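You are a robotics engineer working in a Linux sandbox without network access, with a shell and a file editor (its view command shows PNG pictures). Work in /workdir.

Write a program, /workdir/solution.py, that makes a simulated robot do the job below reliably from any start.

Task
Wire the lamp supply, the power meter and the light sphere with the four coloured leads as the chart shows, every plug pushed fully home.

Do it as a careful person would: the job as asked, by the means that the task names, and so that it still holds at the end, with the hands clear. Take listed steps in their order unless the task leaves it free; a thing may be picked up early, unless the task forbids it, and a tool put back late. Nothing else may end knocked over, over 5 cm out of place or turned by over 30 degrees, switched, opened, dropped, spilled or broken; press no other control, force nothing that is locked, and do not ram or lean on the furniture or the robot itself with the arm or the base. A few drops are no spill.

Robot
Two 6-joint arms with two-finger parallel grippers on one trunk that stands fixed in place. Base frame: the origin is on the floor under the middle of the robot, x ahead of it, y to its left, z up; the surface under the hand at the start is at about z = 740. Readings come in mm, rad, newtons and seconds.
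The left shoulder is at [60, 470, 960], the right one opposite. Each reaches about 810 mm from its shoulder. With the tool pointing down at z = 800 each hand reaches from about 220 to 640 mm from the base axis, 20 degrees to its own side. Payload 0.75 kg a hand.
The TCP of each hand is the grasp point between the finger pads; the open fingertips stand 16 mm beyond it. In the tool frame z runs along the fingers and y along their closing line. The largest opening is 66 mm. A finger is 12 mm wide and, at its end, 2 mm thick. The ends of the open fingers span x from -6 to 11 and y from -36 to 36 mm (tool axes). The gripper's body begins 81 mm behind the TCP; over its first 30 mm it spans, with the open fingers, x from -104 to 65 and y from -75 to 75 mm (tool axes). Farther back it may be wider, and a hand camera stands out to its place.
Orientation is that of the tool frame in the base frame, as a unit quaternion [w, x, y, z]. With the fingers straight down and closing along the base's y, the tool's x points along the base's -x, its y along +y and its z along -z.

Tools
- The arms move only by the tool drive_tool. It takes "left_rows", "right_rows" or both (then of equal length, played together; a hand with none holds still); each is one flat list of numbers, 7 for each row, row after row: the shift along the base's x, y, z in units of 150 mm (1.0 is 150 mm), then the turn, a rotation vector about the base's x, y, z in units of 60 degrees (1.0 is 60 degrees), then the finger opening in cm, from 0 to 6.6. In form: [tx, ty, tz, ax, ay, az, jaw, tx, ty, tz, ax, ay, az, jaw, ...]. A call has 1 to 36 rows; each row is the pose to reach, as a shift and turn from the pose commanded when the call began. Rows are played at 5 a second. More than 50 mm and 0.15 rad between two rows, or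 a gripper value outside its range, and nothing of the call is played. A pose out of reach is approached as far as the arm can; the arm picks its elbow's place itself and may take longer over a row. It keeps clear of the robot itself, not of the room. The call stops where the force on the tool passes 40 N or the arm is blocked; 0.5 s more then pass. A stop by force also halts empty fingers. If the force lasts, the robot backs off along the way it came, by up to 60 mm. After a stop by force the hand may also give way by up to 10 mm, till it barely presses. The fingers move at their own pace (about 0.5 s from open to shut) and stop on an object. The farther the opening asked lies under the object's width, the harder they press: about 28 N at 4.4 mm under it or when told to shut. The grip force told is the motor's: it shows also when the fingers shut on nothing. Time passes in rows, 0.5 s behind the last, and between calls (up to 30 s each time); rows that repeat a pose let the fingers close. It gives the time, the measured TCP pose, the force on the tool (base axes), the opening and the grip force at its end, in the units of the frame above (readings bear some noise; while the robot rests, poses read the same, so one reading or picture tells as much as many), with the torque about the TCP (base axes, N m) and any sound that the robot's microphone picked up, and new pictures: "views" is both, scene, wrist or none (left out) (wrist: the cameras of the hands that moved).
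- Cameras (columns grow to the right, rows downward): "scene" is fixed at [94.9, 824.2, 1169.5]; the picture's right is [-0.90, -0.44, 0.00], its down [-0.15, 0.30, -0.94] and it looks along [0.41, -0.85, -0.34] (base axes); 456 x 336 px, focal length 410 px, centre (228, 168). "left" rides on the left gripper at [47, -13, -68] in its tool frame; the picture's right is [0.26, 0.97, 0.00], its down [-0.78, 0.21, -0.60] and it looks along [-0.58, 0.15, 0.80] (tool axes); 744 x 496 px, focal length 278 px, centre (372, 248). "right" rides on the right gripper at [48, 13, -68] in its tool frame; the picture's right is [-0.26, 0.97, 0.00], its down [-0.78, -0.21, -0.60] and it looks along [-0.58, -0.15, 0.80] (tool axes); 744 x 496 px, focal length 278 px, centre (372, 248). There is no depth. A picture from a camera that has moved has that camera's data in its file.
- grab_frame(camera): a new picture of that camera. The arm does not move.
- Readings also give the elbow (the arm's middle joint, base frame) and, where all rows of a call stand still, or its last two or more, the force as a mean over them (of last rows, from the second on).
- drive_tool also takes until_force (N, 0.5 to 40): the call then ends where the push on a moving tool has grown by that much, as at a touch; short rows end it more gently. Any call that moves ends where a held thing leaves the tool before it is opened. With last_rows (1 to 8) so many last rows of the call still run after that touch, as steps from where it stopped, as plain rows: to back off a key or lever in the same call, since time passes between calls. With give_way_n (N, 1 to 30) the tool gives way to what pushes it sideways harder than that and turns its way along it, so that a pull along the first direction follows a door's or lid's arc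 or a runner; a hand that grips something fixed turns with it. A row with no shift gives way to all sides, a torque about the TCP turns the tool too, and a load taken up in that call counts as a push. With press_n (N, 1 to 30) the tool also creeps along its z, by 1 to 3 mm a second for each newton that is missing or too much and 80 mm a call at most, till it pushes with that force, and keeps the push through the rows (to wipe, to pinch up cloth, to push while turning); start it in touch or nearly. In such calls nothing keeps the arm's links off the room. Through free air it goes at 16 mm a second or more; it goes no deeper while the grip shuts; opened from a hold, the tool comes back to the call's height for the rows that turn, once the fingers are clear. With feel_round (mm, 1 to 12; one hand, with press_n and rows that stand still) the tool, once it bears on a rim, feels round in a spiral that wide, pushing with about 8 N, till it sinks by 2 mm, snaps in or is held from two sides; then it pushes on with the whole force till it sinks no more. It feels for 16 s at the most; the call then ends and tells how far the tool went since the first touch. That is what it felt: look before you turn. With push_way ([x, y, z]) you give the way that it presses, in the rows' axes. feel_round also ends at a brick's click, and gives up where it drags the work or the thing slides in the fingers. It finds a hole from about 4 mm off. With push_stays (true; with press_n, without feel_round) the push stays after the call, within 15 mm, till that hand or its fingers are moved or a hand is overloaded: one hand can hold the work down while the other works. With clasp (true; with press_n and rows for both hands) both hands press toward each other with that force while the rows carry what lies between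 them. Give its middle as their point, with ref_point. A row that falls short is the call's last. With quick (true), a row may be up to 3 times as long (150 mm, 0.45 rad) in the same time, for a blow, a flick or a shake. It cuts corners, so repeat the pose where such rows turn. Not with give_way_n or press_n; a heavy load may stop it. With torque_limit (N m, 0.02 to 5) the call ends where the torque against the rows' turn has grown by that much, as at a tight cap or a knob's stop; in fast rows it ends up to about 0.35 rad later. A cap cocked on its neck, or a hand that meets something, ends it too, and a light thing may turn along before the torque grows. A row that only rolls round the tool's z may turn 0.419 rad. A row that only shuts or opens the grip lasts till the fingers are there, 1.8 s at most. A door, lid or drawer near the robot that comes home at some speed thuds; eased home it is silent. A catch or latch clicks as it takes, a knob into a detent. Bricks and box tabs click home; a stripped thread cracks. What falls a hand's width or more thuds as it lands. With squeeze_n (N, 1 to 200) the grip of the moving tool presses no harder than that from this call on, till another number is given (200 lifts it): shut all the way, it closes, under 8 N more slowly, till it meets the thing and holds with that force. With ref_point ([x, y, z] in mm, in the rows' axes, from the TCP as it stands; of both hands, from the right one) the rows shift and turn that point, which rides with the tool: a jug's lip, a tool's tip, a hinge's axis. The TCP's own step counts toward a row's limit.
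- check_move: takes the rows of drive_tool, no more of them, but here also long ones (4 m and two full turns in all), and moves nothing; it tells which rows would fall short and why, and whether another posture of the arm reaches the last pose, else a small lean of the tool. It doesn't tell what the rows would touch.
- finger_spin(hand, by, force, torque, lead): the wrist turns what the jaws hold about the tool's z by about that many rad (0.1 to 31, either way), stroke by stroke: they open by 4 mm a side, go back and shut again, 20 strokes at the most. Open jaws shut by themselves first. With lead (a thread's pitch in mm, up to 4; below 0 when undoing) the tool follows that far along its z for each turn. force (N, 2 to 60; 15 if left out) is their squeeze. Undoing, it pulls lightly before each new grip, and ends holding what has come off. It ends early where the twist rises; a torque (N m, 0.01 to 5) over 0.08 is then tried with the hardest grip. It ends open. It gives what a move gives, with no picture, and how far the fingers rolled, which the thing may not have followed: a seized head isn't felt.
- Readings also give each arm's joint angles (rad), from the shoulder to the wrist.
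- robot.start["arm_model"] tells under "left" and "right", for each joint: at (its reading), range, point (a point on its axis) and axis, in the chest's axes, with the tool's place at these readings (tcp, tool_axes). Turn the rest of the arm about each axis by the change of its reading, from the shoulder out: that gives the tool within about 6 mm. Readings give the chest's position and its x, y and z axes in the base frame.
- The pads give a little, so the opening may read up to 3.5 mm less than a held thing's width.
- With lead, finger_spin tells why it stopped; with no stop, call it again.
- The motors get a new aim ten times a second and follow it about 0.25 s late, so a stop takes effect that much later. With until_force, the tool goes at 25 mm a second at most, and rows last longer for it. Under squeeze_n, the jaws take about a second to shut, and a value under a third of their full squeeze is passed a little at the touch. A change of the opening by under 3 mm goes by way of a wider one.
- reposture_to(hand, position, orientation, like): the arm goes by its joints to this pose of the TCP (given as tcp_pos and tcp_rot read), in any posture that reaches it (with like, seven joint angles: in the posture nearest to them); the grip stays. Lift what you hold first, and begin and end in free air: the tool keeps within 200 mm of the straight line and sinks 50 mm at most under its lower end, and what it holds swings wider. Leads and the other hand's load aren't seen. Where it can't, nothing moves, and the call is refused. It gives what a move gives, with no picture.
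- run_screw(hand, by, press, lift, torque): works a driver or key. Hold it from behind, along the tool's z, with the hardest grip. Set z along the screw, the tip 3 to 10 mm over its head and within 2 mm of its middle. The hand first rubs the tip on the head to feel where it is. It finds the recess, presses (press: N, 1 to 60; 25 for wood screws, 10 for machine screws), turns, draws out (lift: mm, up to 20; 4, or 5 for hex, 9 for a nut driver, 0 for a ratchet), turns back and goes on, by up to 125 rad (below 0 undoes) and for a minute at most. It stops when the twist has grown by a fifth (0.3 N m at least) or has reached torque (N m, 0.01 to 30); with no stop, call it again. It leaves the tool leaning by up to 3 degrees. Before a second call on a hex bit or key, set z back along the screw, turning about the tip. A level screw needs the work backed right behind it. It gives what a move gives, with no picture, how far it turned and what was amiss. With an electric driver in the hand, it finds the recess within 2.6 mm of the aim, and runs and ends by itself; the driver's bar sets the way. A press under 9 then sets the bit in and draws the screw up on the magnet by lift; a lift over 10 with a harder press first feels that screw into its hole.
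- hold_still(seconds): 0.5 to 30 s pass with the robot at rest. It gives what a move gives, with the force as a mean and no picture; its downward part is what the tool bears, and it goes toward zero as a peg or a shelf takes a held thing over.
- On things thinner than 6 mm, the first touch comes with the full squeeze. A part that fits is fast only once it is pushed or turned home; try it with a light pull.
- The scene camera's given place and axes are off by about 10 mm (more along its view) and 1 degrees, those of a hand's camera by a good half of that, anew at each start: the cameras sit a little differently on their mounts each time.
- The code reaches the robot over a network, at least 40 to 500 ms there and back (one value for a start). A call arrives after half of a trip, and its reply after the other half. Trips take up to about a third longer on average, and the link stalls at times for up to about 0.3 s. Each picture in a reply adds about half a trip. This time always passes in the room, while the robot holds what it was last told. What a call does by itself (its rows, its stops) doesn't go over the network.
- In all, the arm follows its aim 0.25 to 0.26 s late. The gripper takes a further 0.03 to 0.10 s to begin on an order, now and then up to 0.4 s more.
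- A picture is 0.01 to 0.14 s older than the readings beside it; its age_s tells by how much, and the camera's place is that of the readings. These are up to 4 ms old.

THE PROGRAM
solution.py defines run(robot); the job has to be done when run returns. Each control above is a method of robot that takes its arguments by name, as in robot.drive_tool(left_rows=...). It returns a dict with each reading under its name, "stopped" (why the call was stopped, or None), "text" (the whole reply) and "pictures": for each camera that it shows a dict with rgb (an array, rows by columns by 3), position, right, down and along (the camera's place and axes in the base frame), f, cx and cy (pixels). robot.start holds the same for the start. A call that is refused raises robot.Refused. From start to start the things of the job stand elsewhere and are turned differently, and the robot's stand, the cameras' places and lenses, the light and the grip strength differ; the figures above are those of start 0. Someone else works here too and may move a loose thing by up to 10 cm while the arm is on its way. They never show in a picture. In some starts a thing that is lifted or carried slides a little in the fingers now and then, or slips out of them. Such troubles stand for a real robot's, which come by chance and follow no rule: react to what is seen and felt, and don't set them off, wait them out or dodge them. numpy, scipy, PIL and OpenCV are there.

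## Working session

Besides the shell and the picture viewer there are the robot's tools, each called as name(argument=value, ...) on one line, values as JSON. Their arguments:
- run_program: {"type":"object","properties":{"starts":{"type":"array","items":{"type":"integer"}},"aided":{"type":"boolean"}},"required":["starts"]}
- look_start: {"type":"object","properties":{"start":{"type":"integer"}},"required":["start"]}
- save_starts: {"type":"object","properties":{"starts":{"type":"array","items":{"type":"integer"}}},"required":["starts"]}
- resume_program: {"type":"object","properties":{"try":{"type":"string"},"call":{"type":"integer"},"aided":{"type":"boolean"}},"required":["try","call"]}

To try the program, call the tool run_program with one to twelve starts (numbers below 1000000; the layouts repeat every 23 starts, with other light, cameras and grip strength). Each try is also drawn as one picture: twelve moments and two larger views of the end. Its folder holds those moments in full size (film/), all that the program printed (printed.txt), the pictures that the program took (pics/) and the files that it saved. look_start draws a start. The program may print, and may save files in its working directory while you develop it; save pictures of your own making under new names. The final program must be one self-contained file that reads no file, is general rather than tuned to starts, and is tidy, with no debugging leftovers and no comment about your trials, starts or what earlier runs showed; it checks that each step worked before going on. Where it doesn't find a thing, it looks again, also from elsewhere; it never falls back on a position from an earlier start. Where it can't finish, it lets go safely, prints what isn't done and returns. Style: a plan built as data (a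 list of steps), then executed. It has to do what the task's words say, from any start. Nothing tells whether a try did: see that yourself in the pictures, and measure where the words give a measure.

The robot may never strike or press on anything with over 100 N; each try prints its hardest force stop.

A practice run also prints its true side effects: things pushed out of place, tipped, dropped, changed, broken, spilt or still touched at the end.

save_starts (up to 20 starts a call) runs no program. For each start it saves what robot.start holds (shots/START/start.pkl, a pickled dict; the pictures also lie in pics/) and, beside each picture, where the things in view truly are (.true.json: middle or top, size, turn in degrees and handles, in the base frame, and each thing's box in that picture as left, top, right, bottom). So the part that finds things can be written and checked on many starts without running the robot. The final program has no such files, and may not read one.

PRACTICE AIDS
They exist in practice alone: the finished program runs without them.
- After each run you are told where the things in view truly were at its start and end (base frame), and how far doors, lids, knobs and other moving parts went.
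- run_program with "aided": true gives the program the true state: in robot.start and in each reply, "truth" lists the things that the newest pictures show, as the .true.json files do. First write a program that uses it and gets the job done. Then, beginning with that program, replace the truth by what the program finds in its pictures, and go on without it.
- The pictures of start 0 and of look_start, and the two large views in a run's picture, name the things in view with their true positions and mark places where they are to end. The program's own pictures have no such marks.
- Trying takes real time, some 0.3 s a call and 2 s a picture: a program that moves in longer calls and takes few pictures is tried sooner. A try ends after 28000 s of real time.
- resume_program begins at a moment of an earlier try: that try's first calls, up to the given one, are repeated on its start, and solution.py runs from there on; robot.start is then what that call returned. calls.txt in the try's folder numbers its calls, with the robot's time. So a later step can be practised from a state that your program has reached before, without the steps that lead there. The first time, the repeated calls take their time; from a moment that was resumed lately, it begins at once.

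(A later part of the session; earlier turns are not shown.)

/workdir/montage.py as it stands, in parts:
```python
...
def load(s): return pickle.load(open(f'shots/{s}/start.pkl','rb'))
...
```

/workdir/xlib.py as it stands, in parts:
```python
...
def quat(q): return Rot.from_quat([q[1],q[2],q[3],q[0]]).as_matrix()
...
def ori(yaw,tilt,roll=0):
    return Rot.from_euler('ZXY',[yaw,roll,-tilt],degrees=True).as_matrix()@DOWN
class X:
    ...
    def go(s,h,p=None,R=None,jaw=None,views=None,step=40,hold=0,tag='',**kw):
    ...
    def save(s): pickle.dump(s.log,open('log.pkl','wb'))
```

run_program(starts=[0], aided=true)

```text
start 0: the program ran to its end; ended at 13 s after 10 calls; force stops 0; side effects: lm red lead a is still touched; picture: runs/003_start0/film.png
truly, at the start (base frame, mm): red lead middle [308.0, 88.0, 743.0]; red plug middle [412.0, 149.0, 746.0], turned -92.0 degrees; red plug middle [406.0, 19.0, 746.0], turned -92.0 degrees; black lead middle [406.0, 343.0, 743.0]; black plug middle [524.0, 363.0, 746.0], turned -113.0 degrees; black plug middle [473.0, 244.0, 746.0], turned -113.0 degrees; yellow lead middle [264.0, -194.0, 743.0]; yellow plug middle [356.0, -115.0, 747.0], turned -81.0 degrees; yellow plug middle [370.0, -246.0, 746.0], turned -82.0 degrees; blue lead middle [342.0, -139.0, 743.0]; blue plug middle [427.0, -54.0, 746.0], turned -78.0 degrees; blue plug middle [454.0, -182.0, 746.0], turned -78.0 degrees
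truly, at the end (base frame, mm): red lead middle [335.0, 91.0, 754.0]; red plug middle [459.0, 159.0, 781.0], turned -76.0 degrees; red plug middle [406.0, 19.0, 746.0], turned -92.0 degrees; black lead middle [406.0, 343.0, 743.0]; black plug middle [524.0, 363.0, 746.0], turned -113.0 degrees; black plug middle [473.0, 244.0, 746.0], turned -113.0 degrees; yellow lead middle [264.0, -194.0, 743.0]; yellow plug middle [356.0, -115.0, 747.0], turned -81.0 degrees; yellow plug middle [370.0, -246.0, 746.0], turned -82.0 degrees; blue lead middle [342.0, -139.0, 743.0]; blue plug middle [427.0, -54.0, 746.0], turned -78.0 degrees; blue plug middle [454.0, -182.0, 746.0], turned -78.0 degrees; wiring chart middle [828.0, 100.0, 903.0], turned -103.0 degrees
e': [427.0, -54.0, 746.0], 'size': [13.0, 13.0, 59.0], 'yaw': -78.0, 'tilt': 90, 'foot_top_z': [740.0, 753.0]}, {'name': 'blue plug', 'centre': [454.0, -182.0, 746.0], 'size': [13.0, 13.0, 59.0], 'yaw': -78.0, 'tilt': 90, 'foot_top_z': [740.0, 753.0]}, {'name': 'wiring chart', 'centre': [828.0, 100.0, 903.0], 'size': [420.0, 180.0, 325.0], 'yaw': -103.0, 'tilt': 0, 'foot_top_z': [740.0, 1065.0]}]
9 fw left t 13.0 cmd [450 149 795] err [-5.1  3.   1.8] [-0.1 -0.1 -0.5] F [-3.7, 5.9, 1.2] w 11.9 28.7 None
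[{'name': 'red lead', 'centre': [335.0, 91.0, 754.0], 'corners': [[431.0, 152.0, 781.0], [328.0, 140.0, 758.0], [282.0, 53.0, 742.0], [378.0, 20.0, 747.0]], 'top_z': 781.0}, {'name': 'red plug', 'centre': [459.0, 159.0, 781.0], 'size': [13.0, 13.0, 59.0], 'yaw': -76.0, 'tilt': 90, 'foot_top_z': [774.0, 788.0]}, {'name': 'red plug', 'centre': [406.0, 19.0, 746.0], 'size': [13.0, 13.0, 59.0], 'yaw': -92.0, 'tilt': 90, 'foot_top_z': [740.0, 753.0]}, {'name': 'black lead', 'centre': [406.0, 343.0, 743.0], 'corners': [[498.0, 374.0, 746.0], [394.0, 395.0, 742.0], [361.0, 311.0, 742.0], [447.0, 255.0, 746.0]], 'top_z': 746.0}, {'name': 'black plug', 'centre': [524.0, 363.0, 746.0], 'size': [13.0, 13.0, 59.0], 'yaw': -113.0, 'tilt': 90, 'foot_top_z': [740.0, 753.0]}, {'name': 'black plug', 'centre': [473.0, 244.0, 746.0], 'size': [13.0, 13.0, 59.0], 'yaw': -113.0, 'tilt': 90, 'foot_top_z': [740.0, 753.0]}, {'name': 'yellow lead', 'centre': [264.0, -194.0, 743.0], 'corners': [[342.0, -249.0, 746.0], [328.0, -120.0, 748.0], [227.0, -150.0, 741.0], [243.0, -248.0, 742.0]], 'top_z': 748.0}, {'name': 'yellow plug', 'centre': [356.0, -115.0, 747.0], 'size': [13.0, 13.0, 59.0], 'yaw': -81.0, 'tilt': 88, 'foot_top_z': [739.0, 755.0]}, {'name': 'yellow plug', 'centre': [370.0, -246.0, 746.0], 'size': [13.0, 13.0, 59.0], 'yaw': -82.0, 'tilt': 90, 'foot_top_z': [740.0, 753.0]}, {'name': 'blue lead', 'centre': [342.0, -139.0, 743.0], 'corners': [[426.0, -187.0, 746.0], [399.0, -60.0, 746.0], [303.0, -99.0, 742.0], [315.0, -186.0, 742.0]], 'top_z': 746.0}, {'name': 'blue plug', 'centre': [427.0, -54.0, 746.0], 'size': [13.0, 13.0, 59.0], 'yaw': -78.0, 'tilt': 90, 'foot_top_z': [740.0, 753.0]}, {'name': 'blue plug', 'centre': [454.0, -182.0, 746.0], 'size': [13.0, 13.0, 59.0], 'yaw': -78.0,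 'tilt': 90, 'foot_top_z': [740.0, 753.0]}, {'name': 'wiring chart', 'centre': [828.0, 100.0, 903.0], 'size': [420.0, 180.0, 325.0], 'yaw': -103.0, 'tilt': 0, 'foot_top_z': [740.0, 1065.0]}]
```

```bash
cd /workdir; ls runs runs/003_start0 runs/003_start0/*/; cut -c1-300 runs/003_start0/printed.txt; cat runs/003_start0/calls.txt | cut -c1-200
```

```text
runs:
003_start0

runs/003_start0:
calls.txt
film
film.png
log.pkl
pics
printed.txt
solution.py

runs/003_start0/film/:
00_0s.png
01_2s.png
02_2s.png
03_7s.png
04_9s.png
05_9s.png
06_10s.png
07_10s.png
08_11s.png
09_13s.png
10_13s.png
11_13s.png

runs/003_start0/pics/:
000_left.json
000_left.png
000_right.json
000_right.png
000_scene.json
000_scene.png
001_left.json
001_left.png
002_scene.json
002_scene.png
003_right.json
003_right.png
005_left.json
005_left.png
006_left.json
006_left.png
008_left.json
008_left.png
008_scene.json
008_scene.png
009_left.json
009_left.png
009_scene.json
009_scene.png
010_left.json
010_left.png
010_scene.json
010_scene.png
011_left.json
011_left.png
011_scene.json
011_scene.png
0 look left t 1.8 cmd [440 220 830] err [-2.7  2.1  7.1] [-0.7 -0.2 -0. ] F [-0.3, -1.2, 2.4] w 66.0 0.0 None
time_s: 1.8
left_tcp_pos: [437.3, 222.1, 837.1]
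left_tcp_rot: [0.301, -0.085, 0.95, 0.02]
left_force: [-0.3, -1.2, 2.4]
left_torque: [0.09, 0.04, 0.12]
left_grip_width: 66.0
left_grasp_force: 0.0
left_joint angles: [0.789, 0.379, 0.0, 1.995, -0.958, 0.604, 1.733]
left_elbow: [176.9, 352.0, 1217.2]
right_tcp_pos: [312.7, -162.8, 1046.0]
right_tcp_rot: [-0.005, -0.001, 1.0, -0.005]
right_force: [0.4, 1.4, 0.2]
right_torque: [-0.04, -0.03, 0.0]
right_grip_width: 66.0
right_grasp_force: 0.0
right_joint angles: [0.881, 0.14, 0.0, 1.44, 0.002, 1.576, 0.878]
right_elbow: [123.9, -392.1, 1249.0]
left joints allow a turn about the tool's z of: [4.712, -1.222]
chest position: [0.1, -0.1, 960.1]
chest axes: [[1.0, 0.0, 0.0], [0.0, 1.0, 0.0], [0.0, 0.0, 1.0]]
dict_keys(['stopped', 'text', 'time_s', 'left_tcp_pos', 'left_tcp_rot', 'left_force', 'left_torque', 'left_grip_width', 'left_grasp_force', 'left_joint angles', 'left_elbow', 'right_tcp_pos', 'right_tcp_rot', 'right_force', 'right_torque', 'right_grip_width', 'right_grasp_force', 'right_joint angles
1 pic scene 
taken
dict_keys(['stopped', 'text', 'taken', 'truth', 'pictures'])
2 look right t 3.8 cmd [ 420 -120  830] err [-1.8 -3.6  4.3] [ 0.5  0.2 -0.2] F [1.0, 1.6, 2.6] w 66.0 0.1 None
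3  right t 5.4 cmd [ 350 -250  900] err [0.3 0.5 0. ] [0.2 0.3 0.7] F [4.2, 4.6, -1.9] w 66.0 0.0 None
4 above left t 6.6 cmd [385 149 810] err [-3.1  5.6  1.2] [-0.1 -0.1 -0. ] F [-3.4, 4.3, 2.5] w 40.0 0.1 None
5 near left t 7.4 cmd [402 149 775] err [-5.5  4.2  1.3] [-0.1  0.1  0.1] F [-3.4, 4.5, 3.2] w 40.0 0.0 None
6 down left t 8.6 cmd [402 149 760] err [-5.   3.4  3.4] [ 0.  -0.2 -0.3] F [-5.9, 5.3, 8.3] w 40.3 1.0 None
7 grip left t 10.0 cmd [402. 149. 760.] err [-4.   3.4  2.7] [ 0.  -0.  -0.4] F [-4.9, 5.2, 4.0] w 11.9 28.0 None
8 lift left t 11.4 cmd [402 149 800] err [-5.1  4.5 -7.9] [ 0.6  0.8 -0.3] F [2.1, -2.0, -5.8] w 11.9 27.6 None
[{'name': 'red lead', 'centre': [309.0, 89.0, 752.0], 'corners': [[382.0, 156.0, 777.0], [281.0, 138.0, 754.0], [275.0, 39.0, 742.0], [378.0, 20.0, 747.0]], 'top_z': 777.0}, {'name': 'red plug', 'centre': [411.0, 157.0, 777.0], 'size': [13.0, 13.0, 59.0], 'yaw': -88.0, 'tilt': 90, 'foot_top_z': [770
9 fw left t 13.0 cmd [450 149 795] err [-5.1  3.   1.8] [-0.1 -0.1 -0.5] F [-3.7, 5.9, 1.2] w 11.9 28.7 None
[{'name': 'red lead', 'centre': [335.0, 91.0, 754.0], 'corners': [[431.0, 152.0, 781.0], [328.0, 140.0, 758.0], [282.0, 53.0, 742.0], [378.0, 20.0, 747.0]], 'top_z': 781.0}, {'name': 'red plug', 'centre': [459.0, 159.0, 781.0], 'size': [13.0, 13.0, 59.0], 'yaw': -76.0, 'tilt': 90, 'foot_top_z': [774
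1 1.8 s drive_tool
2 1.9 s grab_frame
3 3.8 s drive_tool
4 5.4 s drive_tool
5 6.6 s drive_tool
6 7.4 s drive_tool
7 8.6 s drive_tool
8 10.0 s drive_tool
9 11.4 s drive_tool
10 13.0 s drive_tool
```

```bash
cd /workdir && cat > show.py <<'E'
import sys,cv2,numpy as np
# usage: show.py out cols scale files...   (hand pictures are turned upright)
out,cols,sc=sys.argv[1],int(sys.argv[2]),float(sys.argv[3])
ims=[]
for f in sys.argv[4:]:
    crop=None
    if '@' in f: f,c=f.split('@'); crop=[int(v) for v in c.split(',')]
    im=cv2.imread(f)
    if f.endswith('left.png') or f.endswith('right.png'): im=im[::-1,::-1].copy()
    if crop: im=im[crop[1]:crop[3],crop[0]:crop[2]]
    im=cv2.resize(im,None,fx=sc,fy=sc,interpolation=cv2.INTER_CUBIC if sc>1 else cv2.INTER_AREA)
    cv2.putText(im,f.split('/')[-1][:-4],(3,14),0,0.45,(0,255,255),1)
    ims.append(im)
H=max(i.shape[0] for i in ims);W=max(i.shape[1] for i in ims)
rows=(len(ims)+cols-1)//cols
M=np.zeros((rows*H,cols*W,3),np.uint8)
for k,i in enumerate(ims): M[k//cols*H:k//cols*H+i.shape[0],k%cols*W:k%cols*W+i.shape[1]]=i
cv2.imwrite(out,M)
E
P=runs/003_start0/pics; python3 show.py tmp/m.png 2 1 $P/001_left.png $P/003_right.png $P/005_left.png $P/008_left.png $P/009_left.png $P/011_left.png
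```

```text
(no output)
```

View /workdir/tmp/m.png

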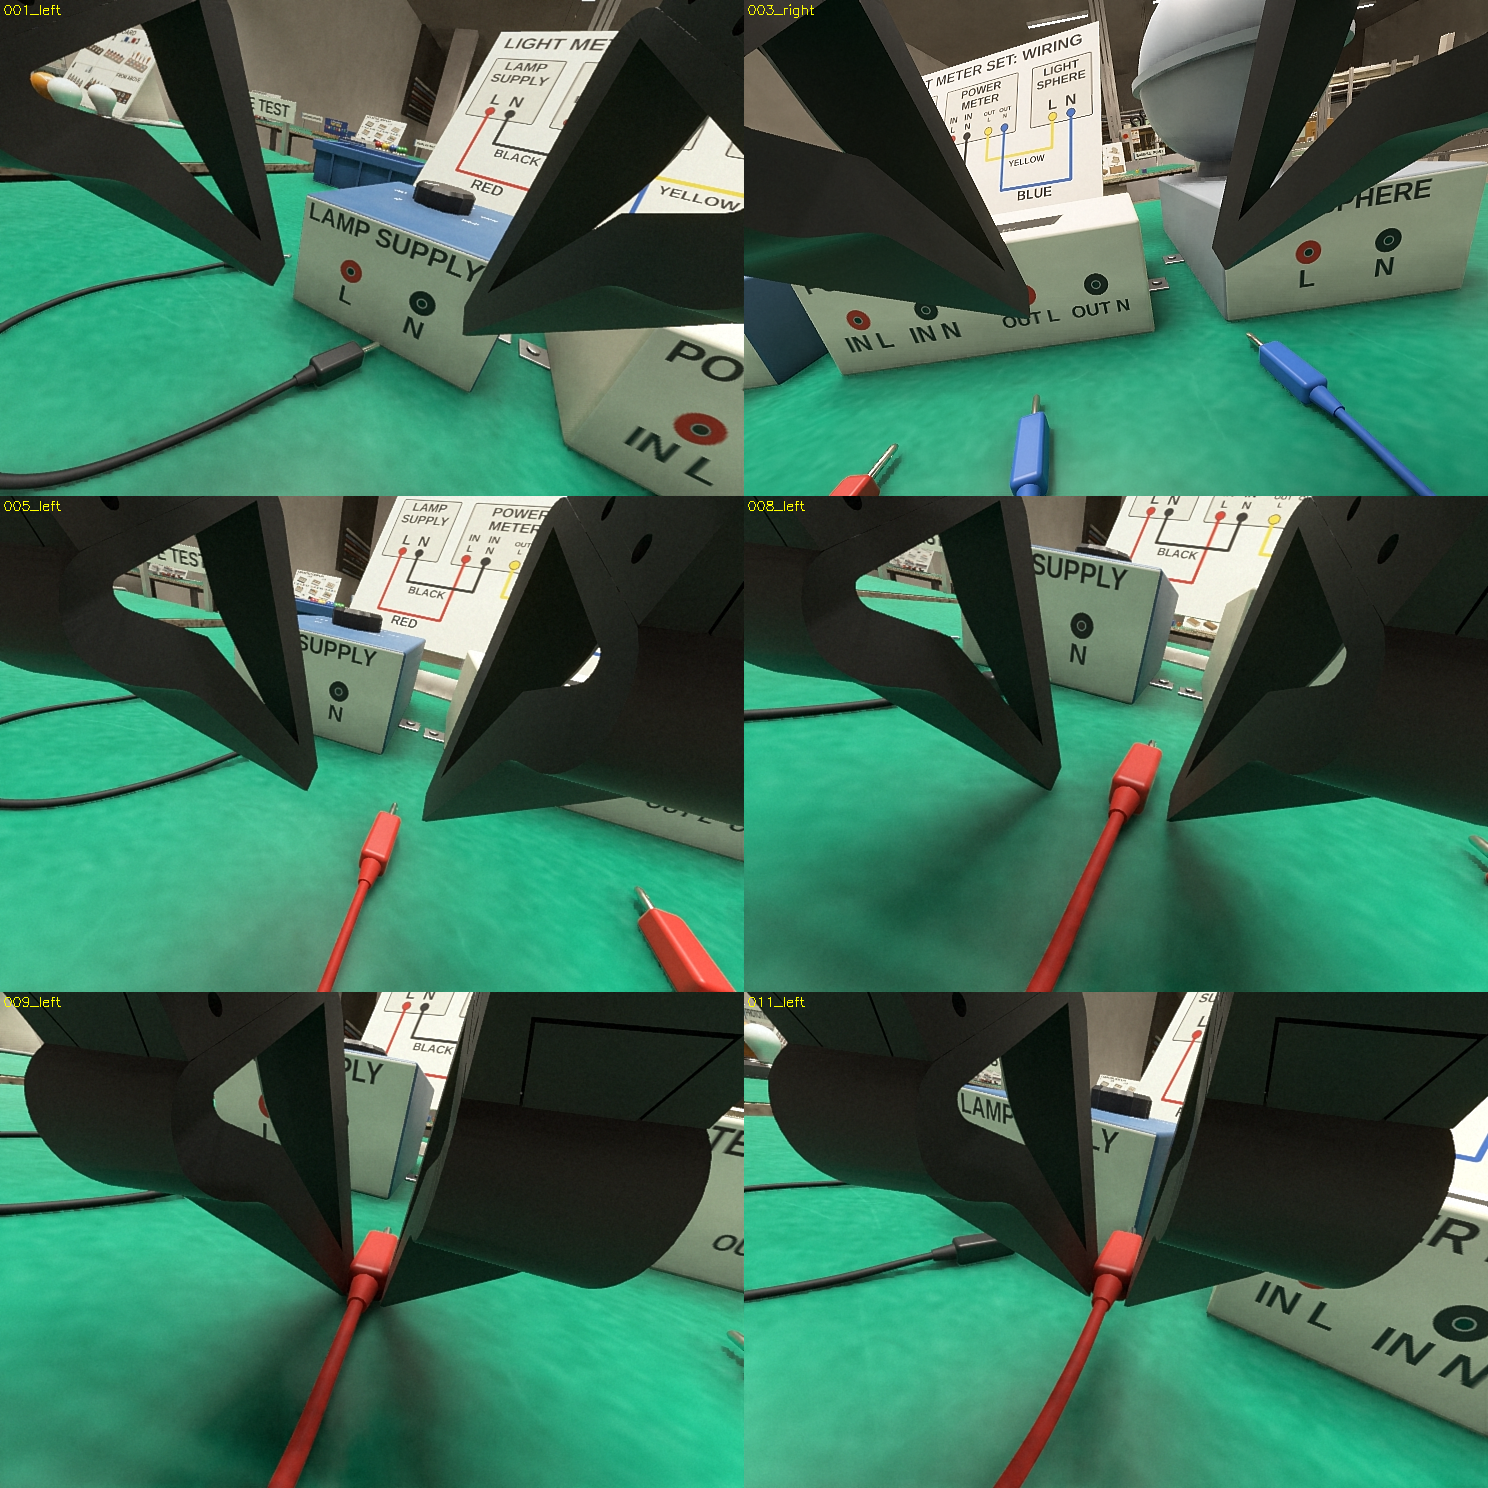

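```bash
cd /workdir && cat xlib.py - > solution.py <<'E'
def run(robot):
    x=X(robot)
    rng=np.random.default_rng(1)
    x.log.append(('start',robot.start,dict(x.cmd)))
    try:
        for h,o,sg in(('left','right',1),('right','left',-1)):
            x.go(o,[330,-sg*380,1000],ori(0,10))
            for p,yaw,tilt in [([340,60,950],0,10),([380,40,860],0,30),([420,100,830],10,35),([440,200,820],10,30),([440,220,820],-20,25),([430,0,820],20,30),([430,-60,820],-10,30),([400,300,850],-40,20),([380,-50,850],40,20),([450,120,810],0,20),([380,120,900],0,45),([400,150,860],5,0)]:
                x.go(h,[p[0],sg*p[1],p[2]],ori(sg*yaw,tilt),views='both',tag='look',hold=1)
            p0=np.array([400,sg*100,850.]);R0=ori(0,25)
            x.go(h,p0,R0,jaw=0,views='both',hold=2,tag='shut')
            x.go(h,jaw=1.3,views='wrist',hold=2,tag='j13')
            x.go(h,jaw=3.5,views='wrist',hold=2,tag='j35')
            x.jaw[h]=6.6
            for i in range(30):
                sc=rng.choice([0.3,1,2])
                x.go(h,p0+rng.normal(size=3)*7*sc,Rot.from_rotvec(rng.normal(size=3)*0.02*sc).as_matrix()@R0,step=rng.choice([5,40]),tag='id')
                if i%5==0: x.go(h,hold=4,tag='wait')
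            x.go(h,p0,R0,tag='id')
            for k in list(range(1,12))+list(range(10,-3,-1)):
                x.go(h,p0+[1.5*k,0,0],R0,tag='ramp')
    finally:
        x.save()
        print(' '*3000)
E
cat > kin.py <<'E'
import numpy as np
from scipy.spatial.transform import Rotation as Rot
import cv2
def rv(w): return cv2.Rodrigues(np.asarray(w,float))[0]
def lg(R): return Rot.from_matrix(R).as_rotvec()
IDX=[0,1,3,4,5,6]
class Kin:
    def __init__(s,start,h):
        m=start['arm_model'][h]
        s.at=np.array(m['at'])[IDX]; s.pt=np.array(m['point'])[IDX]+[0,0,960]; ax=np.array(m['axis'])[IDX]
        s.ax=ax/np.linalg.norm(ax,axis=1)[:,None]; s.tcp=np.array(m['tcp'])+[0,0,960]
        s.R=Rot.from_matrix(np.array(m['tool_axes']).T).as_matrix(); s.rng=np.array(m['range'])[IDX]
    def fk(s,q,jac=False):
        R=np.eye(3);t=np.zeros(3);A=[];P=[]
        for i in range(6):
            A.append(R@s.ax[i]);P.append(R@s.pt[i]+t)
            Ri=rv(s.ax[i]*(q[i]-s.at[i])); t=t+R@(s.pt[i]-Ri@s.pt[i]); R=R@Ri
        p=R@s.tcp+t
        if jac: return p,R@s.R,np.vstack([np.cross(A,p-np.array(P)).T,np.array(A).T])
        return p,R@s.R
    def ik(s,p,R,q):
        q=np.array(q,float)
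        for _ in range(50):
            p1,R1,J=s.fk(q,True); e=np.r_[p-p1,lg(R@R1.T)]
            d=np.linalg.solve(J,e); d*=min(1,0.3/np.abs(d).max()); q+=d
            if np.abs(d).max()<1e-7: break
        return q
E
```

```text
(no output)
```

run_program(starts=[0,3,13], aided=true)

```text
start 0: the program ran to its end; ended at 180 s after 154 calls; force stops 0; side effects: none; picture: runs/004_start0/film.png
truly, at the start (base frame, mm): red lead middle [308.0, 88.0, 743.0]; red plug middle [412.0, 149.0, 746.0], turned -92.0 degrees; red plug middle [406.0, 19.0, 746.0], turned -92.0 degrees; black lead middle [406.0, 343.0, 743.0]; black plug middle [524.0, 363.0, 746.0], turned -113.0 degrees; black plug middle [473.0, 244.0, 746.0], turned -113.0 degrees; yellow lead middle [264.0, -194.0, 743.0]; yellow plug middle [356.0, -115.0, 747.0], turned -81.0 degrees; yellow plug middle [370.0, -246.0, 746.0], turned -82.0 degrees; blue lead middle [342.0, -139.0, 743.0]; blue plug middle [427.0, -54.0, 746.0], turned -78.0 degrees; blue plug middle [454.0, -182.0, 746.0], turned -78.0 degrees
truly, at the end (base frame, mm): red lead middle [308.0, 88.0, 743.0]; red plug middle [412.0, 149.0, 746.0], turned -92.0 degrees; red plug middle [406.0, 19.0, 746.0], turned -92.0 degrees; black lead middle [406.0, 343.0, 743.0]; black plug middle [524.0, 363.0, 746.0], turned -113.0 degrees; black plug middle [473.0, 244.0, 746.0], turned -113.0 degrees; yellow lead middle [264.0, -194.0, 743.0]; yellow plug middle [356.0, -115.0, 747.0], turned -81.0 degrees; yellow plug middle [370.0, -246.0, 746.0], turned -82.0 degrees; blue lead middle [342.0, -139.0, 743.0]; blue plug middle [427.0, -54.0, 746.0], turned -78.0 degrees; blue plug middle [454.0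, -182.0, 746.0], turned -78.0 degrees

start 3: the program ran to its end; ended at 224 s after 154 calls; force stops 0; side effects: none; picture: runs/004_start3/film.png
truly, at the start (base frame, mm): red lead middle [309.0, 56.0, 744.0]; red plug middle [413.0, 117.0, 746.0], turned -93.0 degrees; red plug middle [407.0, -13.0, 747.0], turned -92.0 degrees; black lead middle [342.0, 267.0, 743.0]; black plug middle [408.0, 368.0, 746.0], turned -66.0 degrees; black plug middle [461.0, 249.0, 746.0], turned -66.0 degrees; yellow lead middle [351.0, -269.0, 743.0]; yellow plug middle [458.0, -215.0, 746.0], turned -96.0 degrees; yellow plug middle [445.0, -345.0, 746.0], turned -96.0 degrees; blue lead middle [373.0, -37.0, 743.0]; blue plug middle [459.0, 45.0, 746.0], turned -79.0 degrees; blue plug middle [484.0, -82.0, 746.0], turned -79.0 degrees
truly, at the end (base frame, mm): red lead middle [309.0, 56.0, 744.0]; red plug middle [413.0, 117.0, 746.0], turned -93.0 degrees; red plug middle [407.0, -13.0, 747.0], turned -92.0 degrees; black lead middle [342.0, 267.0, 743.0]; black plug middle [408.0, 368.0, 746.0], turned -66.0 degrees; black plug middle [461.0, 249.0, 746.0], turned -66.0 degrees; yellow lead middle [351.0, -269.0, 743.0]; yellow plug middle [458.0, -215.0, 746.0], turned -96.0 degrees; yellow plug middle [445.0, -345.0, 746.0], turned -96.0 degrees; blue lead middle [373.0, -37.0, 743.0]; blue plug middle [459.0, 45.0, 746.0], turned -79.0 degrees; blue plug middle [484.0, -82.0, 746.0], turned -79.0 degrees

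start 13: the program ran to its end; ended at 222 s after 154 calls; force stops 0; side effects: none; picture: runs/004_start13/film.png
truly, at the start (base frame, mm): red lead middle [314.0, 62.0, 742.0]; red plug middle [420.0, 120.0, 746.0], turned -94.0 degrees; red plug middle [410.0, -10.0, 747.0], turned -94.0 degrees; black lead middle [319.0, 304.0, 742.0]; black plug middle [414.0, 378.0, 746.0], turned -85.0 degrees; black plug middle [425.0, 248.0, 746.0], turned -85.0 degrees; yellow lead middle [396.0, -291.0, 743.0]; yellow plug middle [465.0, -194.0, 746.0], turned -68.0 degrees; yellow plug middle [513.0, -314.0, 746.0], turned -68.0 degrees; blue lead middle [412.0, 30.0, 743.0]; blue plug middle [510.0, 99.0, 746.0], turned -87.0 degrees; blue plug middle [516.0, -31.0, 746.0], turned -87.0 degrees
truly, at the end (base frame, mm): red lead middle [314.0, 62.0, 742.0]; red plug middle [420.0, 120.0, 746.0], turned -94.0 degrees; red plug middle [410.0, -10.0, 747.0], turned -94.0 degrees; black lead middle [319.0, 304.0, 742.0]; black plug middle [414.0, 378.0, 746.0], turned -85.0 degrees; black plug middle [425.0, 248.0, 746.0], turned -85.0 degrees; yellow lead middle [396.0, -291.0, 743.0]; yellow plug middle [465.0, -194.0, 746.0], turned -68.0 degrees; yellow plug middle [513.0, -314.0, 746.0], turned -68.0 degrees; blue lead middle [412.0, 30.0, 743.0]; blue plug middle [510.0, 99.0, 746.0], turned -87.0 degrees; blue plug middle [516.0, -31.0, 746.0], turned -87.0 degrees
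```

```bash
cd /workdir && cat > an1.py <<'E'
import pickle,numpy as np,sys
from kin import *
from xlib import quat
np.set_printoptions(precision=1,suppress=True,linewidth=200)
for s in (0,3,13):
  L=pickle.load(open(f'runs/004_start{s}/log.pkl','rb'))
  st=L[0][1]
  for h,rg in(('left',range(2,78)),('right',range(79,155))):
    K=Kin(st,h); E=[];D=[];T=[]
    qp=None
    for i in rg:
        tag,r,c=L[i]
        q=np.array(r[h+'_joint angles'])[IDX]; p,R=K.fk(q)
        pm,Rm=np.array(r[h+'_tcp_pos']),quat(r[h+'_tcp_rot'])
        E.append(np.r_[p-pm,lg(R@Rm.T)*1000])
        qm=K.ik(pm,Rm,q); qc=K.ik(*c[h],q)
        J=K.fk(qm,True)[2]; tau=J.T@np.r_[np.array(r[h+'_force'])/1000,r[h+'_torque']]
        D.append((qc-qm)*1000);T.append(tau)
        if s==0 and h=='left' and qp is not None and i>32: print(tag,'dqc',(qc-qcp)*1000,'dq',(qm-qp)*1000,'e',(qc-qm)*1000)
        qp,qcp=qm,qc
    E=np.array(E);D=np.array(D);T=np.array(T)
    print(s,h,'fk err',np.abs(E).max(0)); print(' D min',D[15:].min(0),'max',D[15:].max(0),'| all min',D[:15].min(0),'max',D[:15].max(0))
    print(' k',np.array([np.polyfit(D[:,j]/1000,T[:,j],1)[0] for j in range(6)]),np.array([np.polyfit(D[:,j]/1000,T[:,j],1)[1]*100 for j in range(6)]))
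E
python3 an1.py
```

```text
id dqc [ -5.2 -36.4  37.8  11.1 -48.2   3.9] dq [ -8.   -5.4  17.   18.  -37.2 -11.3] e [  35.9   41.5 -104.3   -0.8   82.4   91.8]
id dqc [  5.6  31.2 -36.1  -7.1  49.6  -4.1] dq [  1.6   3.  -20.9  -1.8  43.2   1.8] e [  39.8   69.7 -119.5   -6.1   88.9   85.9]
id dqc [ 57.2 -16.9 -47.7 -20.7  67.9  42. ] dq [ 64.9   0.8 -42.3 -28.2  64.9  46.4] e [  32.1   52.  -124.8    1.4   91.9   81.5]
wait dqc [-0. -0.  0. -0. -0.  0.] dq [ 0.2 -0.8 -0.7 -1.9  0.8  1. ] e [  31.9   52.8 -124.1    3.3   91.1   80.5]
id dqc [ -96.6   16.1   51.2   69.2 -123.5 -143.7] dq [-103.8    1.7   34.5   71.6 -119.7 -153. ] e [  39.1   67.2 -107.4    0.9   87.3   89.8]
id dqc [ 33.2  22.3 -18.1 -35.1  48.9  75.2] dq [ 32.9  19.7   0.2 -30.9  41.   72.5] e [  39.3   69.9 -125.7   -3.3   95.2   92.5]
id dqc [  4.8 -17.2  18.5 -15.8  -6.5  21.4] dq [  3.3   0.2   0.6 -18.1   1.   17.9] e [  40.8   52.5 -107.8   -1.    87.7   96. ]
id dqc [ 2.7 -6.  10.2 -4.6 -8.4  4.7] dq [ 3.6 -0.5  7.9 -2.7 -2.1  9.3] e [  39.9   47.  -105.5   -2.8   81.3   91.3]
id dqc [ -4.9   4.9 -10.2  -4.2  11.7  -2.2] dq [-2.4  0.1  4.3 -3.9 -1.1  1.3] e [  37.3   51.8 -120.    -3.1   94.1   87.8]
wait dqc [0. 0. 0. 0. 0. 0.] dq [-0.1 -0.  -1.6  0.9  1.4 -1.3] e [  37.4   51.9 -118.4   -4.1   92.7   89.1]
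id dqc [ 21.4  -4.7 -23.8 -28.1 -14.8   8.5] dq [ 20.   -0.9 -15.5 -32.4  -8.7  14.9] e [  38.8   48.1 -126.7    0.3   86.6   82.7]
id dqc [-52.2  42.1 -51.4  82.3 -24.7 -15.6] dq [-48.5  17.9 -48.5  76.  -27.6 -21. ] e [  35.    72.3 -129.5    6.6   89.5   88.1]
id dqc [ 31.2 -50.5  65.3   4.4  84.1 -39.1] dq [ 29.5 -24.1  47.1  10.2  80.6 -35.9] e [  36.7   45.9 -111.4    0.8   93.    84.9]
id dqc [ -1.9  -8.1  37.8 -34.7 -78.  -27.2] dq [ -3.4  -4.   26.9 -18.1 -62.7 -39.4] e [  38.3   41.8 -100.5  -15.8   77.7   97.1]
id dqc [ 25.9  33.4 -71.6  -7.3  96.6  67.7] dq [ 31.1   0.3 -38.1 -31.1  75.5  86.7] e [  33.1   74.9 -134.     8.1   98.8   78.1]
wait dqc [ 0.  0.  0. -0. -0.  0.] dq [ 0.8  1.1 -1.6 -3.4  2.   2.6] e [  32.4   73.9 -132.4   11.5   96.9   75.5]
id dqc [-123.6   29.2   30.4   31.8 -177.3 -151.5] dq [-131.5   40.1    2.3   52.9 -166.  -175.5] e [  40.2   63.  -104.4   -9.5   85.6   99.4]
id dqc [  55.7 -171.1  187.8    9.7  -62.    77.3] dq [  46.2 -145.4  169.5   30.7  -46.8   42.4] e [ 49.8  37.3 -86.1 -30.4  70.4 134.4]
id dqc [  43.3  130.5 -172.6  -42.3  182.6   61.9] dq [  54.7   95.  -133.2  -72.   157.5  108.7] e [  38.3   72.8 -125.5   -0.7   95.6   87.6]
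id dqc [ 11.2  -0.7   9.  -30.   -5.7  37.8] dq [  9.6   3.8  -3.6 -21.7   1.9  28.3] e [  40.    68.3 -112.9   -9.    88.    97.1]
id dqc [ -6.9  -6.2  -1.5  16.   -3.6 -13.7] dq [-0.4  1.2 -1.5 -0.6  2.9  3.6] e [  33.5   60.9 -112.9    7.7   81.6   79.8]
ramp dqc [-2.7  2.4 -4.2  1.3  0.5 -4. ] dq [-2.5 -0.4  0.3  0.6 -0.9 -2.7] e [  33.2   63.6 -117.4    8.4   83.    78.5]
ramp dqc [-2.7  2.4 -4.3  1.3  0.5 -4. ] dq [-0.   0.6 -4.1  0.1  0.5 -0.8] e [  30.5   65.4 -117.6    9.6   83.    75.3]
ramp dqc [-2.7  2.4 -4.3  1.3  0.6 -4. ] dq [-5.  -0.4 -0.1  1.4 -1.6 -5.7] e [  32.8   68.2 -121.9    9.5   85.1   77. ]
ramp dqc [-2.7  2.4 -4.3  1.3  0.6 -4. ] dq [ -5.1   3.7 -10.4   8.9   2.3 -14.9] e [  35.2   67.  -115.8    2.    83.4   87.8]
ramp dqc [-2.7  2.4 -4.3  1.3  0.6 -4. ] dq [-3.5 -0.   0.6  3.  -0.8 -3.3] e [  36.    69.4 -120.7    0.3   84.8   87.2]
ramp dqc [-2.7  2.4 -4.4  1.4  0.6 -4. ] dq [-1.7  0.8 -1.4 -1.  -2.6 -0.6] e [  35.    71.1 -123.6    2.6   88.    83.7]
ramp dqc [-2.7  2.5 -4.4  1.4  0.6 -4. ] dq [ -4.6   6.  -12.4   7.3   4.5 -11.7] e [  37.    67.5 -115.6   -3.3   84.1   91.4]
ramp dqc [-2.7  2.5 -4.4  1.4  0.7 -4. ] dq [-1.8 -0.1  0.9 -0.  -1.4 -1.3] e [  36.1   70.  -120.9   -1.9   86.2   88.7]
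ramp dqc [-2.7  2.5 -4.4  1.4  0.7 -4. ] dq [-1.9  4.5 -3.4 -0.1 -1.7 -1.3] e [  35.3   68.1 -122.    -0.5   88.6   86. ]
ramp dqc [-2.6  2.5 -4.5  1.4  0.7 -4. ] dq [-3.4  2.6 -5.8  2.6  1.5 -6. ] e [  36.1   68.  -120.7   -1.6   87.8   88. ]
ramp dqc [-2.6  2.5 -4.5  1.4  0.7 -4. ] dq [-1.5  2.7 -5.5  1.9  2.  -3.6] e [  34.9   67.8 -119.7   -2.1   86.5   87.6]
ramp dqc [ 2.6 -2.5  4.5 -1.4 -0.7  4. ] dq [-0.2 -0.  -0.4  0.3  0.3 -0.5] e [  37.8   65.3 -114.8   -3.8   85.5   92.1]
ramp dqc [ 2.6 -2.5  4.5 -1.4 -0.7  4. ] dq [ 0.1  0.4 -0.2 -0.4  0.3  2.4] e [  40.3   62.4 -110.1   -4.7   84.5   93.7]
ramp dqc [ 2.7 -2.5  4.4 -1.4 -0.7  4. ] dq [ 1.  -0.4  1.2  0.1 -1.7  3.4] e [  41.9   60.4 -106.8   -6.3   85.6   94.3]
ramp dqc [ 2.7 -2.5  4.4 -1.4 -0.7  4. ] dq [ 3.7 -0.4  5.1 -4.5 -0.9  7.8] e [  40.9   58.3 -107.5   -3.1   85.8   90.5]
ramp dqc [ 2.7 -2.5  4.4 -1.4 -0.6  4. ] dq [ 1.6  0.1  0.   2.6  0.9 -2.4] e [  42.    55.8 -103.1   -7.1   84.3   97. ]
ramp dqc [ 2.7 -2.4  4.4 -1.4 -0.6  4. ] dq [ 3.2 -0.   5.5 -2.  -1.1  5.6] e [  41.5   53.3 -104.2   -6.5   84.8   95.4]
ramp dqc [ 2.7 -2.4  4.3 -1.3 -0.6  4. ] dq [ 3.3 -1.2  5.9 -3.3 -2.8  6.9] e [  40.9   52.1 -105.7   -4.5   87.    92.5]
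ramp dqc [ 2.7 -2.4  4.3 -1.3 -0.6  4. ] dq [ 2.8 -0.2  3.8 -1.9  2.3  4.2] e [  40.8   50.  -105.2   -4.    84.2   92.3]
ramp dqc [ 2.7 -2.4  4.3 -1.3 -0.6  4. ] dq [ 2.7 -0.3  0.6 -0.8  0.8  3.1] e [  40.8   47.9 -101.6   -4.6   82.8   93.3]
ramp dqc [ 2.7 -2.4  4.3 -1.3 -0.5  4. ] dq [4.  1.1 4.  0.8 1.9 1.9] e [  39.6   44.5 -101.3   -6.7   80.4   95.4]
ramp dqc [ 2.7 -2.4  4.2 -1.3 -0.5  4. ] dq [ 2.  -0.5  4.5 -6.6 -1.1  9.5] e [  40.3   42.6 -101.5   -1.4   81.    89.9]
ramp dqc [ 2.7 -2.4  4.2 -1.3 -0.5  4. ] dq [ 1.9 -2.4 10.8 -0.1 -3.9  2.1] e [  41.2   42.6 -108.1   -2.6   84.4   91.8]
ramp dqc [ 2.8 -2.3  4.2 -1.3 -0.5  4. ] dq [ 2.6 -1.4  3.3 -0.6 -2.5  3.8] e [  41.4   41.7 -107.2   -3.3   86.4   92.1]
0 left fk err [0.7 0.8 0.9 3.3 3.1 2.8]
 D min [  30.5   37.3 -134.   -30.4   70.4   75.3] max [ 49.8  74.9 -86.1  11.5  98.8 134.4] | all min [  -2.4  -15.5 -123.3  -42.4  -18.2  -13.8] max [ 44.   69.4  26.4  55.8  96.  124.3]
 k [  4.   -4.1 -13.4   1.9  -1.8   0.1] [  -9.4   44.6 -134.8    2.1   12.6   -0.5]
0 right fk err [0.6 0.7 0.7 3.7 2.5 3.3]
 D min [  28.1   35.6 -129.4   -9.3   66.9   73. ] max [ 40.5  70.6 -89.1  14.5  93.7 102.1] | all min [  -5.1   -9.9 -103.1  -33.7  -21.8  -18.3] max [ 38.8  62.5   7.1  60.   79.8 122.5]
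 k [  7.   -8.  -19.8  -2.1   1.6   0.1] [ -22.3   61.3 -158.8    4.8    3.    -0.5]
3 left fk err [0.7 0.7 0.8 3.2 2.3 2.7]
 D min [  27.7   36.  -131.9  -13.7   74.5   72.6] max [ 40.5  75.1 -89.6  14.8  96.9 106.5] | all min [  -6.    -8.2 -116.2  -43.   -11.6  -15. ] max [ 42.   68.    6.5  50.2  91.1 120.2]
 k [  6.4  -5.2 -21.2   1.1   1.1   0.1] [ -17.2   51.1 -225.6    1.3  -11.8    0.7]
3 right fk err [0.7 0.6 0.9 2.4 3.3 2.8]
 D min [  30.4   44.5 -129.8  -14.5   68.3   76.5] max [ 40.5  77.6 -95.6  15.4  92.8 102. ] | all min [  -3.8   -5.5 -107.3  -55.3  -23.4  -10.9] max [ 44.1  68.5  17.9  36.2  80.5 125.4]
 k [  7.1  -3.4 -15.5   0.1   1.3   0.2] [ -28.3   32.9 -139.9    0.9   -1.6   -1.2]
13 left fk err [0.8 0.9 1.  2.9 2.6 2.6]
 D min [  27.3   29.2 -125.5  -15.6   68.7   61.6] max [ 41.   68.7 -82.   18.9  95.7 103.8] | all min [  -5.4  -10.6 -108.6  -42.6   -1.4  -18.1] max [ 38.8  61.7  17.5  51.6  86.7 108.2]
 k [  6.5  -5.2 -17.4  -0.8  -3.1  -0.1] [ -18.6   50.8 -170.6    1.7   24.     1.4]
13 right fk err [0.6 0.8 1.  3.3 2.4 3. ]
 D min [  28.7   40.9 -131.5   -6.9   73.5   67.7] max [ 39.   74.8 -99.3  14.8  95.4  98.7] | all min [  -3.6   -5.1 -111.2  -45.4  -18.9  -12.8] max [ 39.3  67.3  -0.3  48.2  88.7 115.8]
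 k [  6.8  -3.7 -18.4  -0.8   0.6   0.1] [ -21.7   40.9 -172.8    3.2    0.1    0.5]
```

```bash
cd /workdir && head -18 runs/004_start0/printed.txt | cut -c1-200; python3 - <<'E'
import pickle
L=pickle.load(open('/workdir/runs/004_start0/log.pkl','rb'))
base=set(L[1][1].keys())
for i in range(1,17):
    r=L[i][1]
    print(i,r['left_joint angles'],{k:r[k] for k in r if k not in base and k not in('pictures','truth') and 'allow' not in k})
print(base)
E
```

```text
1  right t 1.8 cmd [ 330 -380 1000] err [-1.6  2.7  3.7] [ 0.4  0.6 -0.1] F [4.9, 1.9, 2.1] w 66.0 0.0 None
2 look left t 3.1 cmd [340  60 950] err [-3.2  4.4 -0.1] [ 0.1  0.2 -0.1] F [-4.4, 8.3, -0.3] w 66.0 0.1 None
3 look left t 4.5 cmd [380  40 860] err [0.5 2.1 2.9] [-0.6 -0.  -0. ] F [0.0, -0.6, 3.4] w 66.0 0.0 None
4 look left t 5.8 cmd [420 100 830] err [1.7 2.4 2.9] [-0.2 -0.5 -0.1] F [1.4, -1.6, 3.6] w 66.0 0.0 None
5 look left t 7.2 cmd [440 200 820] err [-3.1  2.3 -7.1] [ 0.5  0.4 -0.1] F [5.2, -6.3, -3.5] w 66.0 0.1 None
6 look left t 9.0 cmd [440 220 820] err [-3.9  2.  -5.3] [ 0.2  0.9 -0.2] F [5.6, -5.3, -3.8] w 66.0 0.0 None
7 look left t 11.1 cmd [430   0 820] err [-2.2  2.2 -1.8] [ 0.5 -0.  -0.8] F [-5.0, 8.7, 1.6] w 66.0 0.0 None
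8 look left t 12.9 cmd [430 -60 820] err [-2.   4.5 -2.1] [0.5 0.1 0. ] F [-6.5, 10.9, 2.1] w 66.0 0.1 None
9 look left t 15.7 cmd [400 300 850] err [-0.4 -1.3 -2.2] [-0.7  1.2 -0.2] F [5.2, -2.8, -3.9] w 66.0 0.1 None
10 look left t 19.0 cmd [380 -50 850] err [-0.9 20.3 -3.2] [ 0.7 -0.6 -4.2] F [0.2, -1.8, -0.2] w 66.0 0.0 None
11 look left t 21.2 cmd [450 120 810] err [-3.7 27.3 -9.8] [ 0.4  0.6 -4.2] F [6.4, -6.9, -3.8] w 66.0 0.0 None
12 look left t 22.9 cmd [380 120 900] err [ 0.2 22.2 -4.4] [ 1.9  0.4 -4.7] F [4.5, -6.8, -3.2] w 66.0 0.0 None
13 look left t 25.1 cmd [400 150 860] err [-2.5 22.5  2.1] [-1.9 -0.2 -3.9] F [-5.3, 5.2, 0.4] w 66.0 0.0 None
14 shut left t 26.9 cmd [400. 100. 850.] err [-0.3 21.4  3.4] [-0.2 -0.1 -4.4] F [-0.9, 0.4, 3.2] w 0.0 21.7 None
15 j13 left t 28.1 cmd [400. 100. 850.] err [-0.7 21.4  3. ] [-0.2  0.  -4.4] F [-2.1, 0.5, 1.5] w 12.9 0.0 None
16 j35 left t 29.5 cmd [400. 100. 850.] err [ 0.  21.8  3.1] [-0.1 -0.2 -4.3] F [0.1, 1.3, 3.3] w 35.0 0.0 None
17 id left t 30.4 cmd [405.8 102.3 840.9] err [-2.5 24.5  1.2] [ 0.1  0.3 -4.1] F [-4.2, 5.5, 2.0] w 66.0 0.1 None
18 wait left t 31.9 cmd [405.8 102.3 840.9] err [-2.1 24.3  1.3] [ 0.1  0.2 -4.2] F [-2.7, 3.3, 1.6] w 66.0 0.0 None
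1 [0.899, 0.246, 0.0, 1.379, 0.003, 1.536, 0.895] {}
2 [1.03, 0.431, 0.0, 1.344, -0.15, 1.283, 1.065] {}
3 [1.093, 0.585, 0.0, 1.477, -0.593, 0.906, 1.426] {}
4 [1.002, 0.599, 0.0, 1.611, -0.799, 0.84, 1.698] {}
5 [0.798, 0.473, 0.0, 1.89, -0.782, 0.627, 1.58] {}
6 [0.632, 0.38, 0.0, 2.011, -0.314, 0.361, 0.55] {}
7 [1.072, 0.991, 0.0, 0.862, -0.55, 1.253, 1.573] {}
8 [1.084, 1.018, 0.0, 0.81, -0.478, 1.037, 1.094] {}
9 [0.405, 0.152, 0.0, 2.201, 0.258, 0.483, -0.504] {}
10 [1.121, 1.232, 0.0, 0.237, -0.363, 1.728, 1.696] {'left hand out of reach, approached as far as the arm can': 'row 12 (row 12: joint 2 at its end (1 is at the shoulder); short by 20.0 mm and 0.07 rad)'}
11 [0.784, 0.593, 0.0, 1.648, -0.36, 0.675, 0.963] {}
12 [1.059, 0.279, 0.0, 1.995, -1.098, 0.731, 1.772] {}
13 [0.712, 0.442, 0.0, 1.63, 0.026, 1.047, 0.719] {}
14 [0.929, 0.436, 0.0, 1.747, -0.501, 0.721, 1.192] {'left_mean force': [0.36, -0.63, 2.21], 'right_mean force': [1.89, 0.74, -0.12]}
15 [0.929, 0.436, 0.0, 1.747, -0.497, 0.723, 1.19] {'left_mean force': [-1.0, 1.32, 1.78], 'right_mean force': [1.8, 1.24, -0.15]}
16 [0.929, 0.436, 0.0, 1.747, -0.504, 0.721, 1.196] {'left_mean force': [-0.74, 1.08, 2.34], 'right_mean force': [1.65, 0.88, 0.17]}
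{'right_grasp_force', 'right_elbow', 'right_force', 'left_tcp_rot', 'right_tcp_pos', 'right_joint angles', 'text', 'left_elbow', 'left_torque', 'pictures', 'right_grip_width', 'left_tcp_pos', "right joints allow a turn about the tool's z of", 'time_s', 'left_grasp_force', 'left_grip_width', 'chest axes', 'left_force', 'chest position', 'truth', 'stopped', 'right_torque', 'left_joint angles', 'right_tcp_rot'}
```

```bash
cd /workdir
cat > sfm.py <<'E'
import pickle,numpy as np,sys,cv2,itertools
from kin import *
from xlib import quat
from scipy.optimize import least_squares
from scipy.sparse import lil_matrix
np.set_printoptions(precision=2,suppress=True,linewidth=200)
s=int(sys.argv[1])
L=pickle.load(open(f'runs/004_start{s}/log.pkl','rb'))
V=[]
for i,(tag,r,c) in enumerate(L):
    if tag in('look','start'):
        for h in('left','right'):
            if h in r['pictures']:
                p=r['pictures'][h]
                R=Rot.from_matrix(np.array([p['right'],p['down'],p['along']]).T).as_matrix()
                V.append(dict(i=i,h=h,rgb=p['rgb'],R=R,t=np.array(p['position']),r=r))
mask={}
for h in('left','right'):
    st=np.array([v['rgb'].max(2) for v in V if v['h']==h])
    mask[h]=cv2.erode((st.max(0)>85).astype(np.uint8),np.ones((11,11)))
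sift=cv2.SIFT_create(contrastThreshold=0.02)
for v in V:
    g=cv2.cvtColor(v['rgb'],cv2.COLOR_RGB2GRAY)
    k,d=cv2.SIFT_create(contrastThreshold=0.02,enable_precise_upscale=True).detectAndCompute(g,mask[v['h']])
    v['uv']=np.array([a.pt for a in k])+0.5;v['d']=np.sqrt(d/d.sum(1,keepdims=True))
Km=np.array([[277.8,0,372],[0,277.8,248],[0,0,1]])
par={}
def find(a):
    while par.setdefault(a,a)!=a: a=par[a]
    return a
bf=cv2.BFMatcher()
for a,b in itertools.combinations(range(len(V)),2):
    m=[x for x,y in bf.knnMatch(V[a]['d'],V[b]['d'],k=2) if x.distance<0.72*y.distance]
    if len(m)<14: continue
    A=V[a]['uv'][[x.queryIdx for x in m]];B=V[b]['uv'][[x.trainIdx for x in m]]
    E,ok=cv2.findEssentialMat(A,B,Km,cv2.RANSAC,0.999,1.0)
    if ok is None or ok.sum()<12: continue
    for x,o in zip(m,ok[:,0]):
        if o: par[find((a,x.queryIdx))]=find((b,x.trainIdx))
tr={}
for k in list(par): tr.setdefault(find(k),[]).append(k)
tr=[t for t in tr.values() if len(t)>=3 and len({a for a,_ in t})==len(t)]
def tri(t):
    A=np.zeros((3,3));b=np.zeros(3);ds=[]
    for a,k in t:
        d=V[a]['R']@np.r_[(V[a]['uv'][k]-[372,248])/277.8,1];d/=np.linalg.norm(d);ds.append(d)
        M=np.eye(3)-np.outer(d,d);A+=M;b+=M@V[a]['t']
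    X=np.linalg.solve(A+1e-9*np.eye(3),b)
    e=[np.degrees(np.arccos(np.clip(d@(X-V[a]['t'])/np.linalg.norm(X-V[a]['t']),-1,1))) for d,(a,k) in zip(ds,t)]
    return X,max(e)
P=[];O=[]
for t in tr:
    X,e=tri(t)
    if e<5 and 250<X[0]<1200 and abs(X[1])<800 and 700<X[2]<1150 and min(np.linalg.norm(X-V[a]['t']) for a,k in t)>80:
        O+=[(a,len(P),*V[a]['uv'][k]) for a,k in t];P.append(X)
P=np.array(P);O=np.array(O);print(len(P),len(O),np.bincount(O[:,0].astype(int)))
for v in V: del v['d']
pickle.dump((V,P,O),open(f'tmp/sfm{s}.pkl','wb'))
E
for s in 0 3 13; do python3 sfm.py $s; done; P=runs/004_start13/pics; python3 show.py tmp/m.png 3 0.7 $(ls $P/*_left.png | sed -n 2,13p)
```

```text
291 1245 [ 47  14  58 119  75  56  65  68  53  42  32  44  95  20  40  85  38  14  36  39  96  14   8  15  60  12]
366 1491 [ 89  23  89 162 124  62  85 108  92  49  46  39 114  27  36  72  44  12  37  23  30  13  10  27  47  31]
347 1527 [ 57  41  63 111 124  70  62  83  73  27  37  57 104  29  54  87  46  17  71  33  70  55  18  47  53  38]
```

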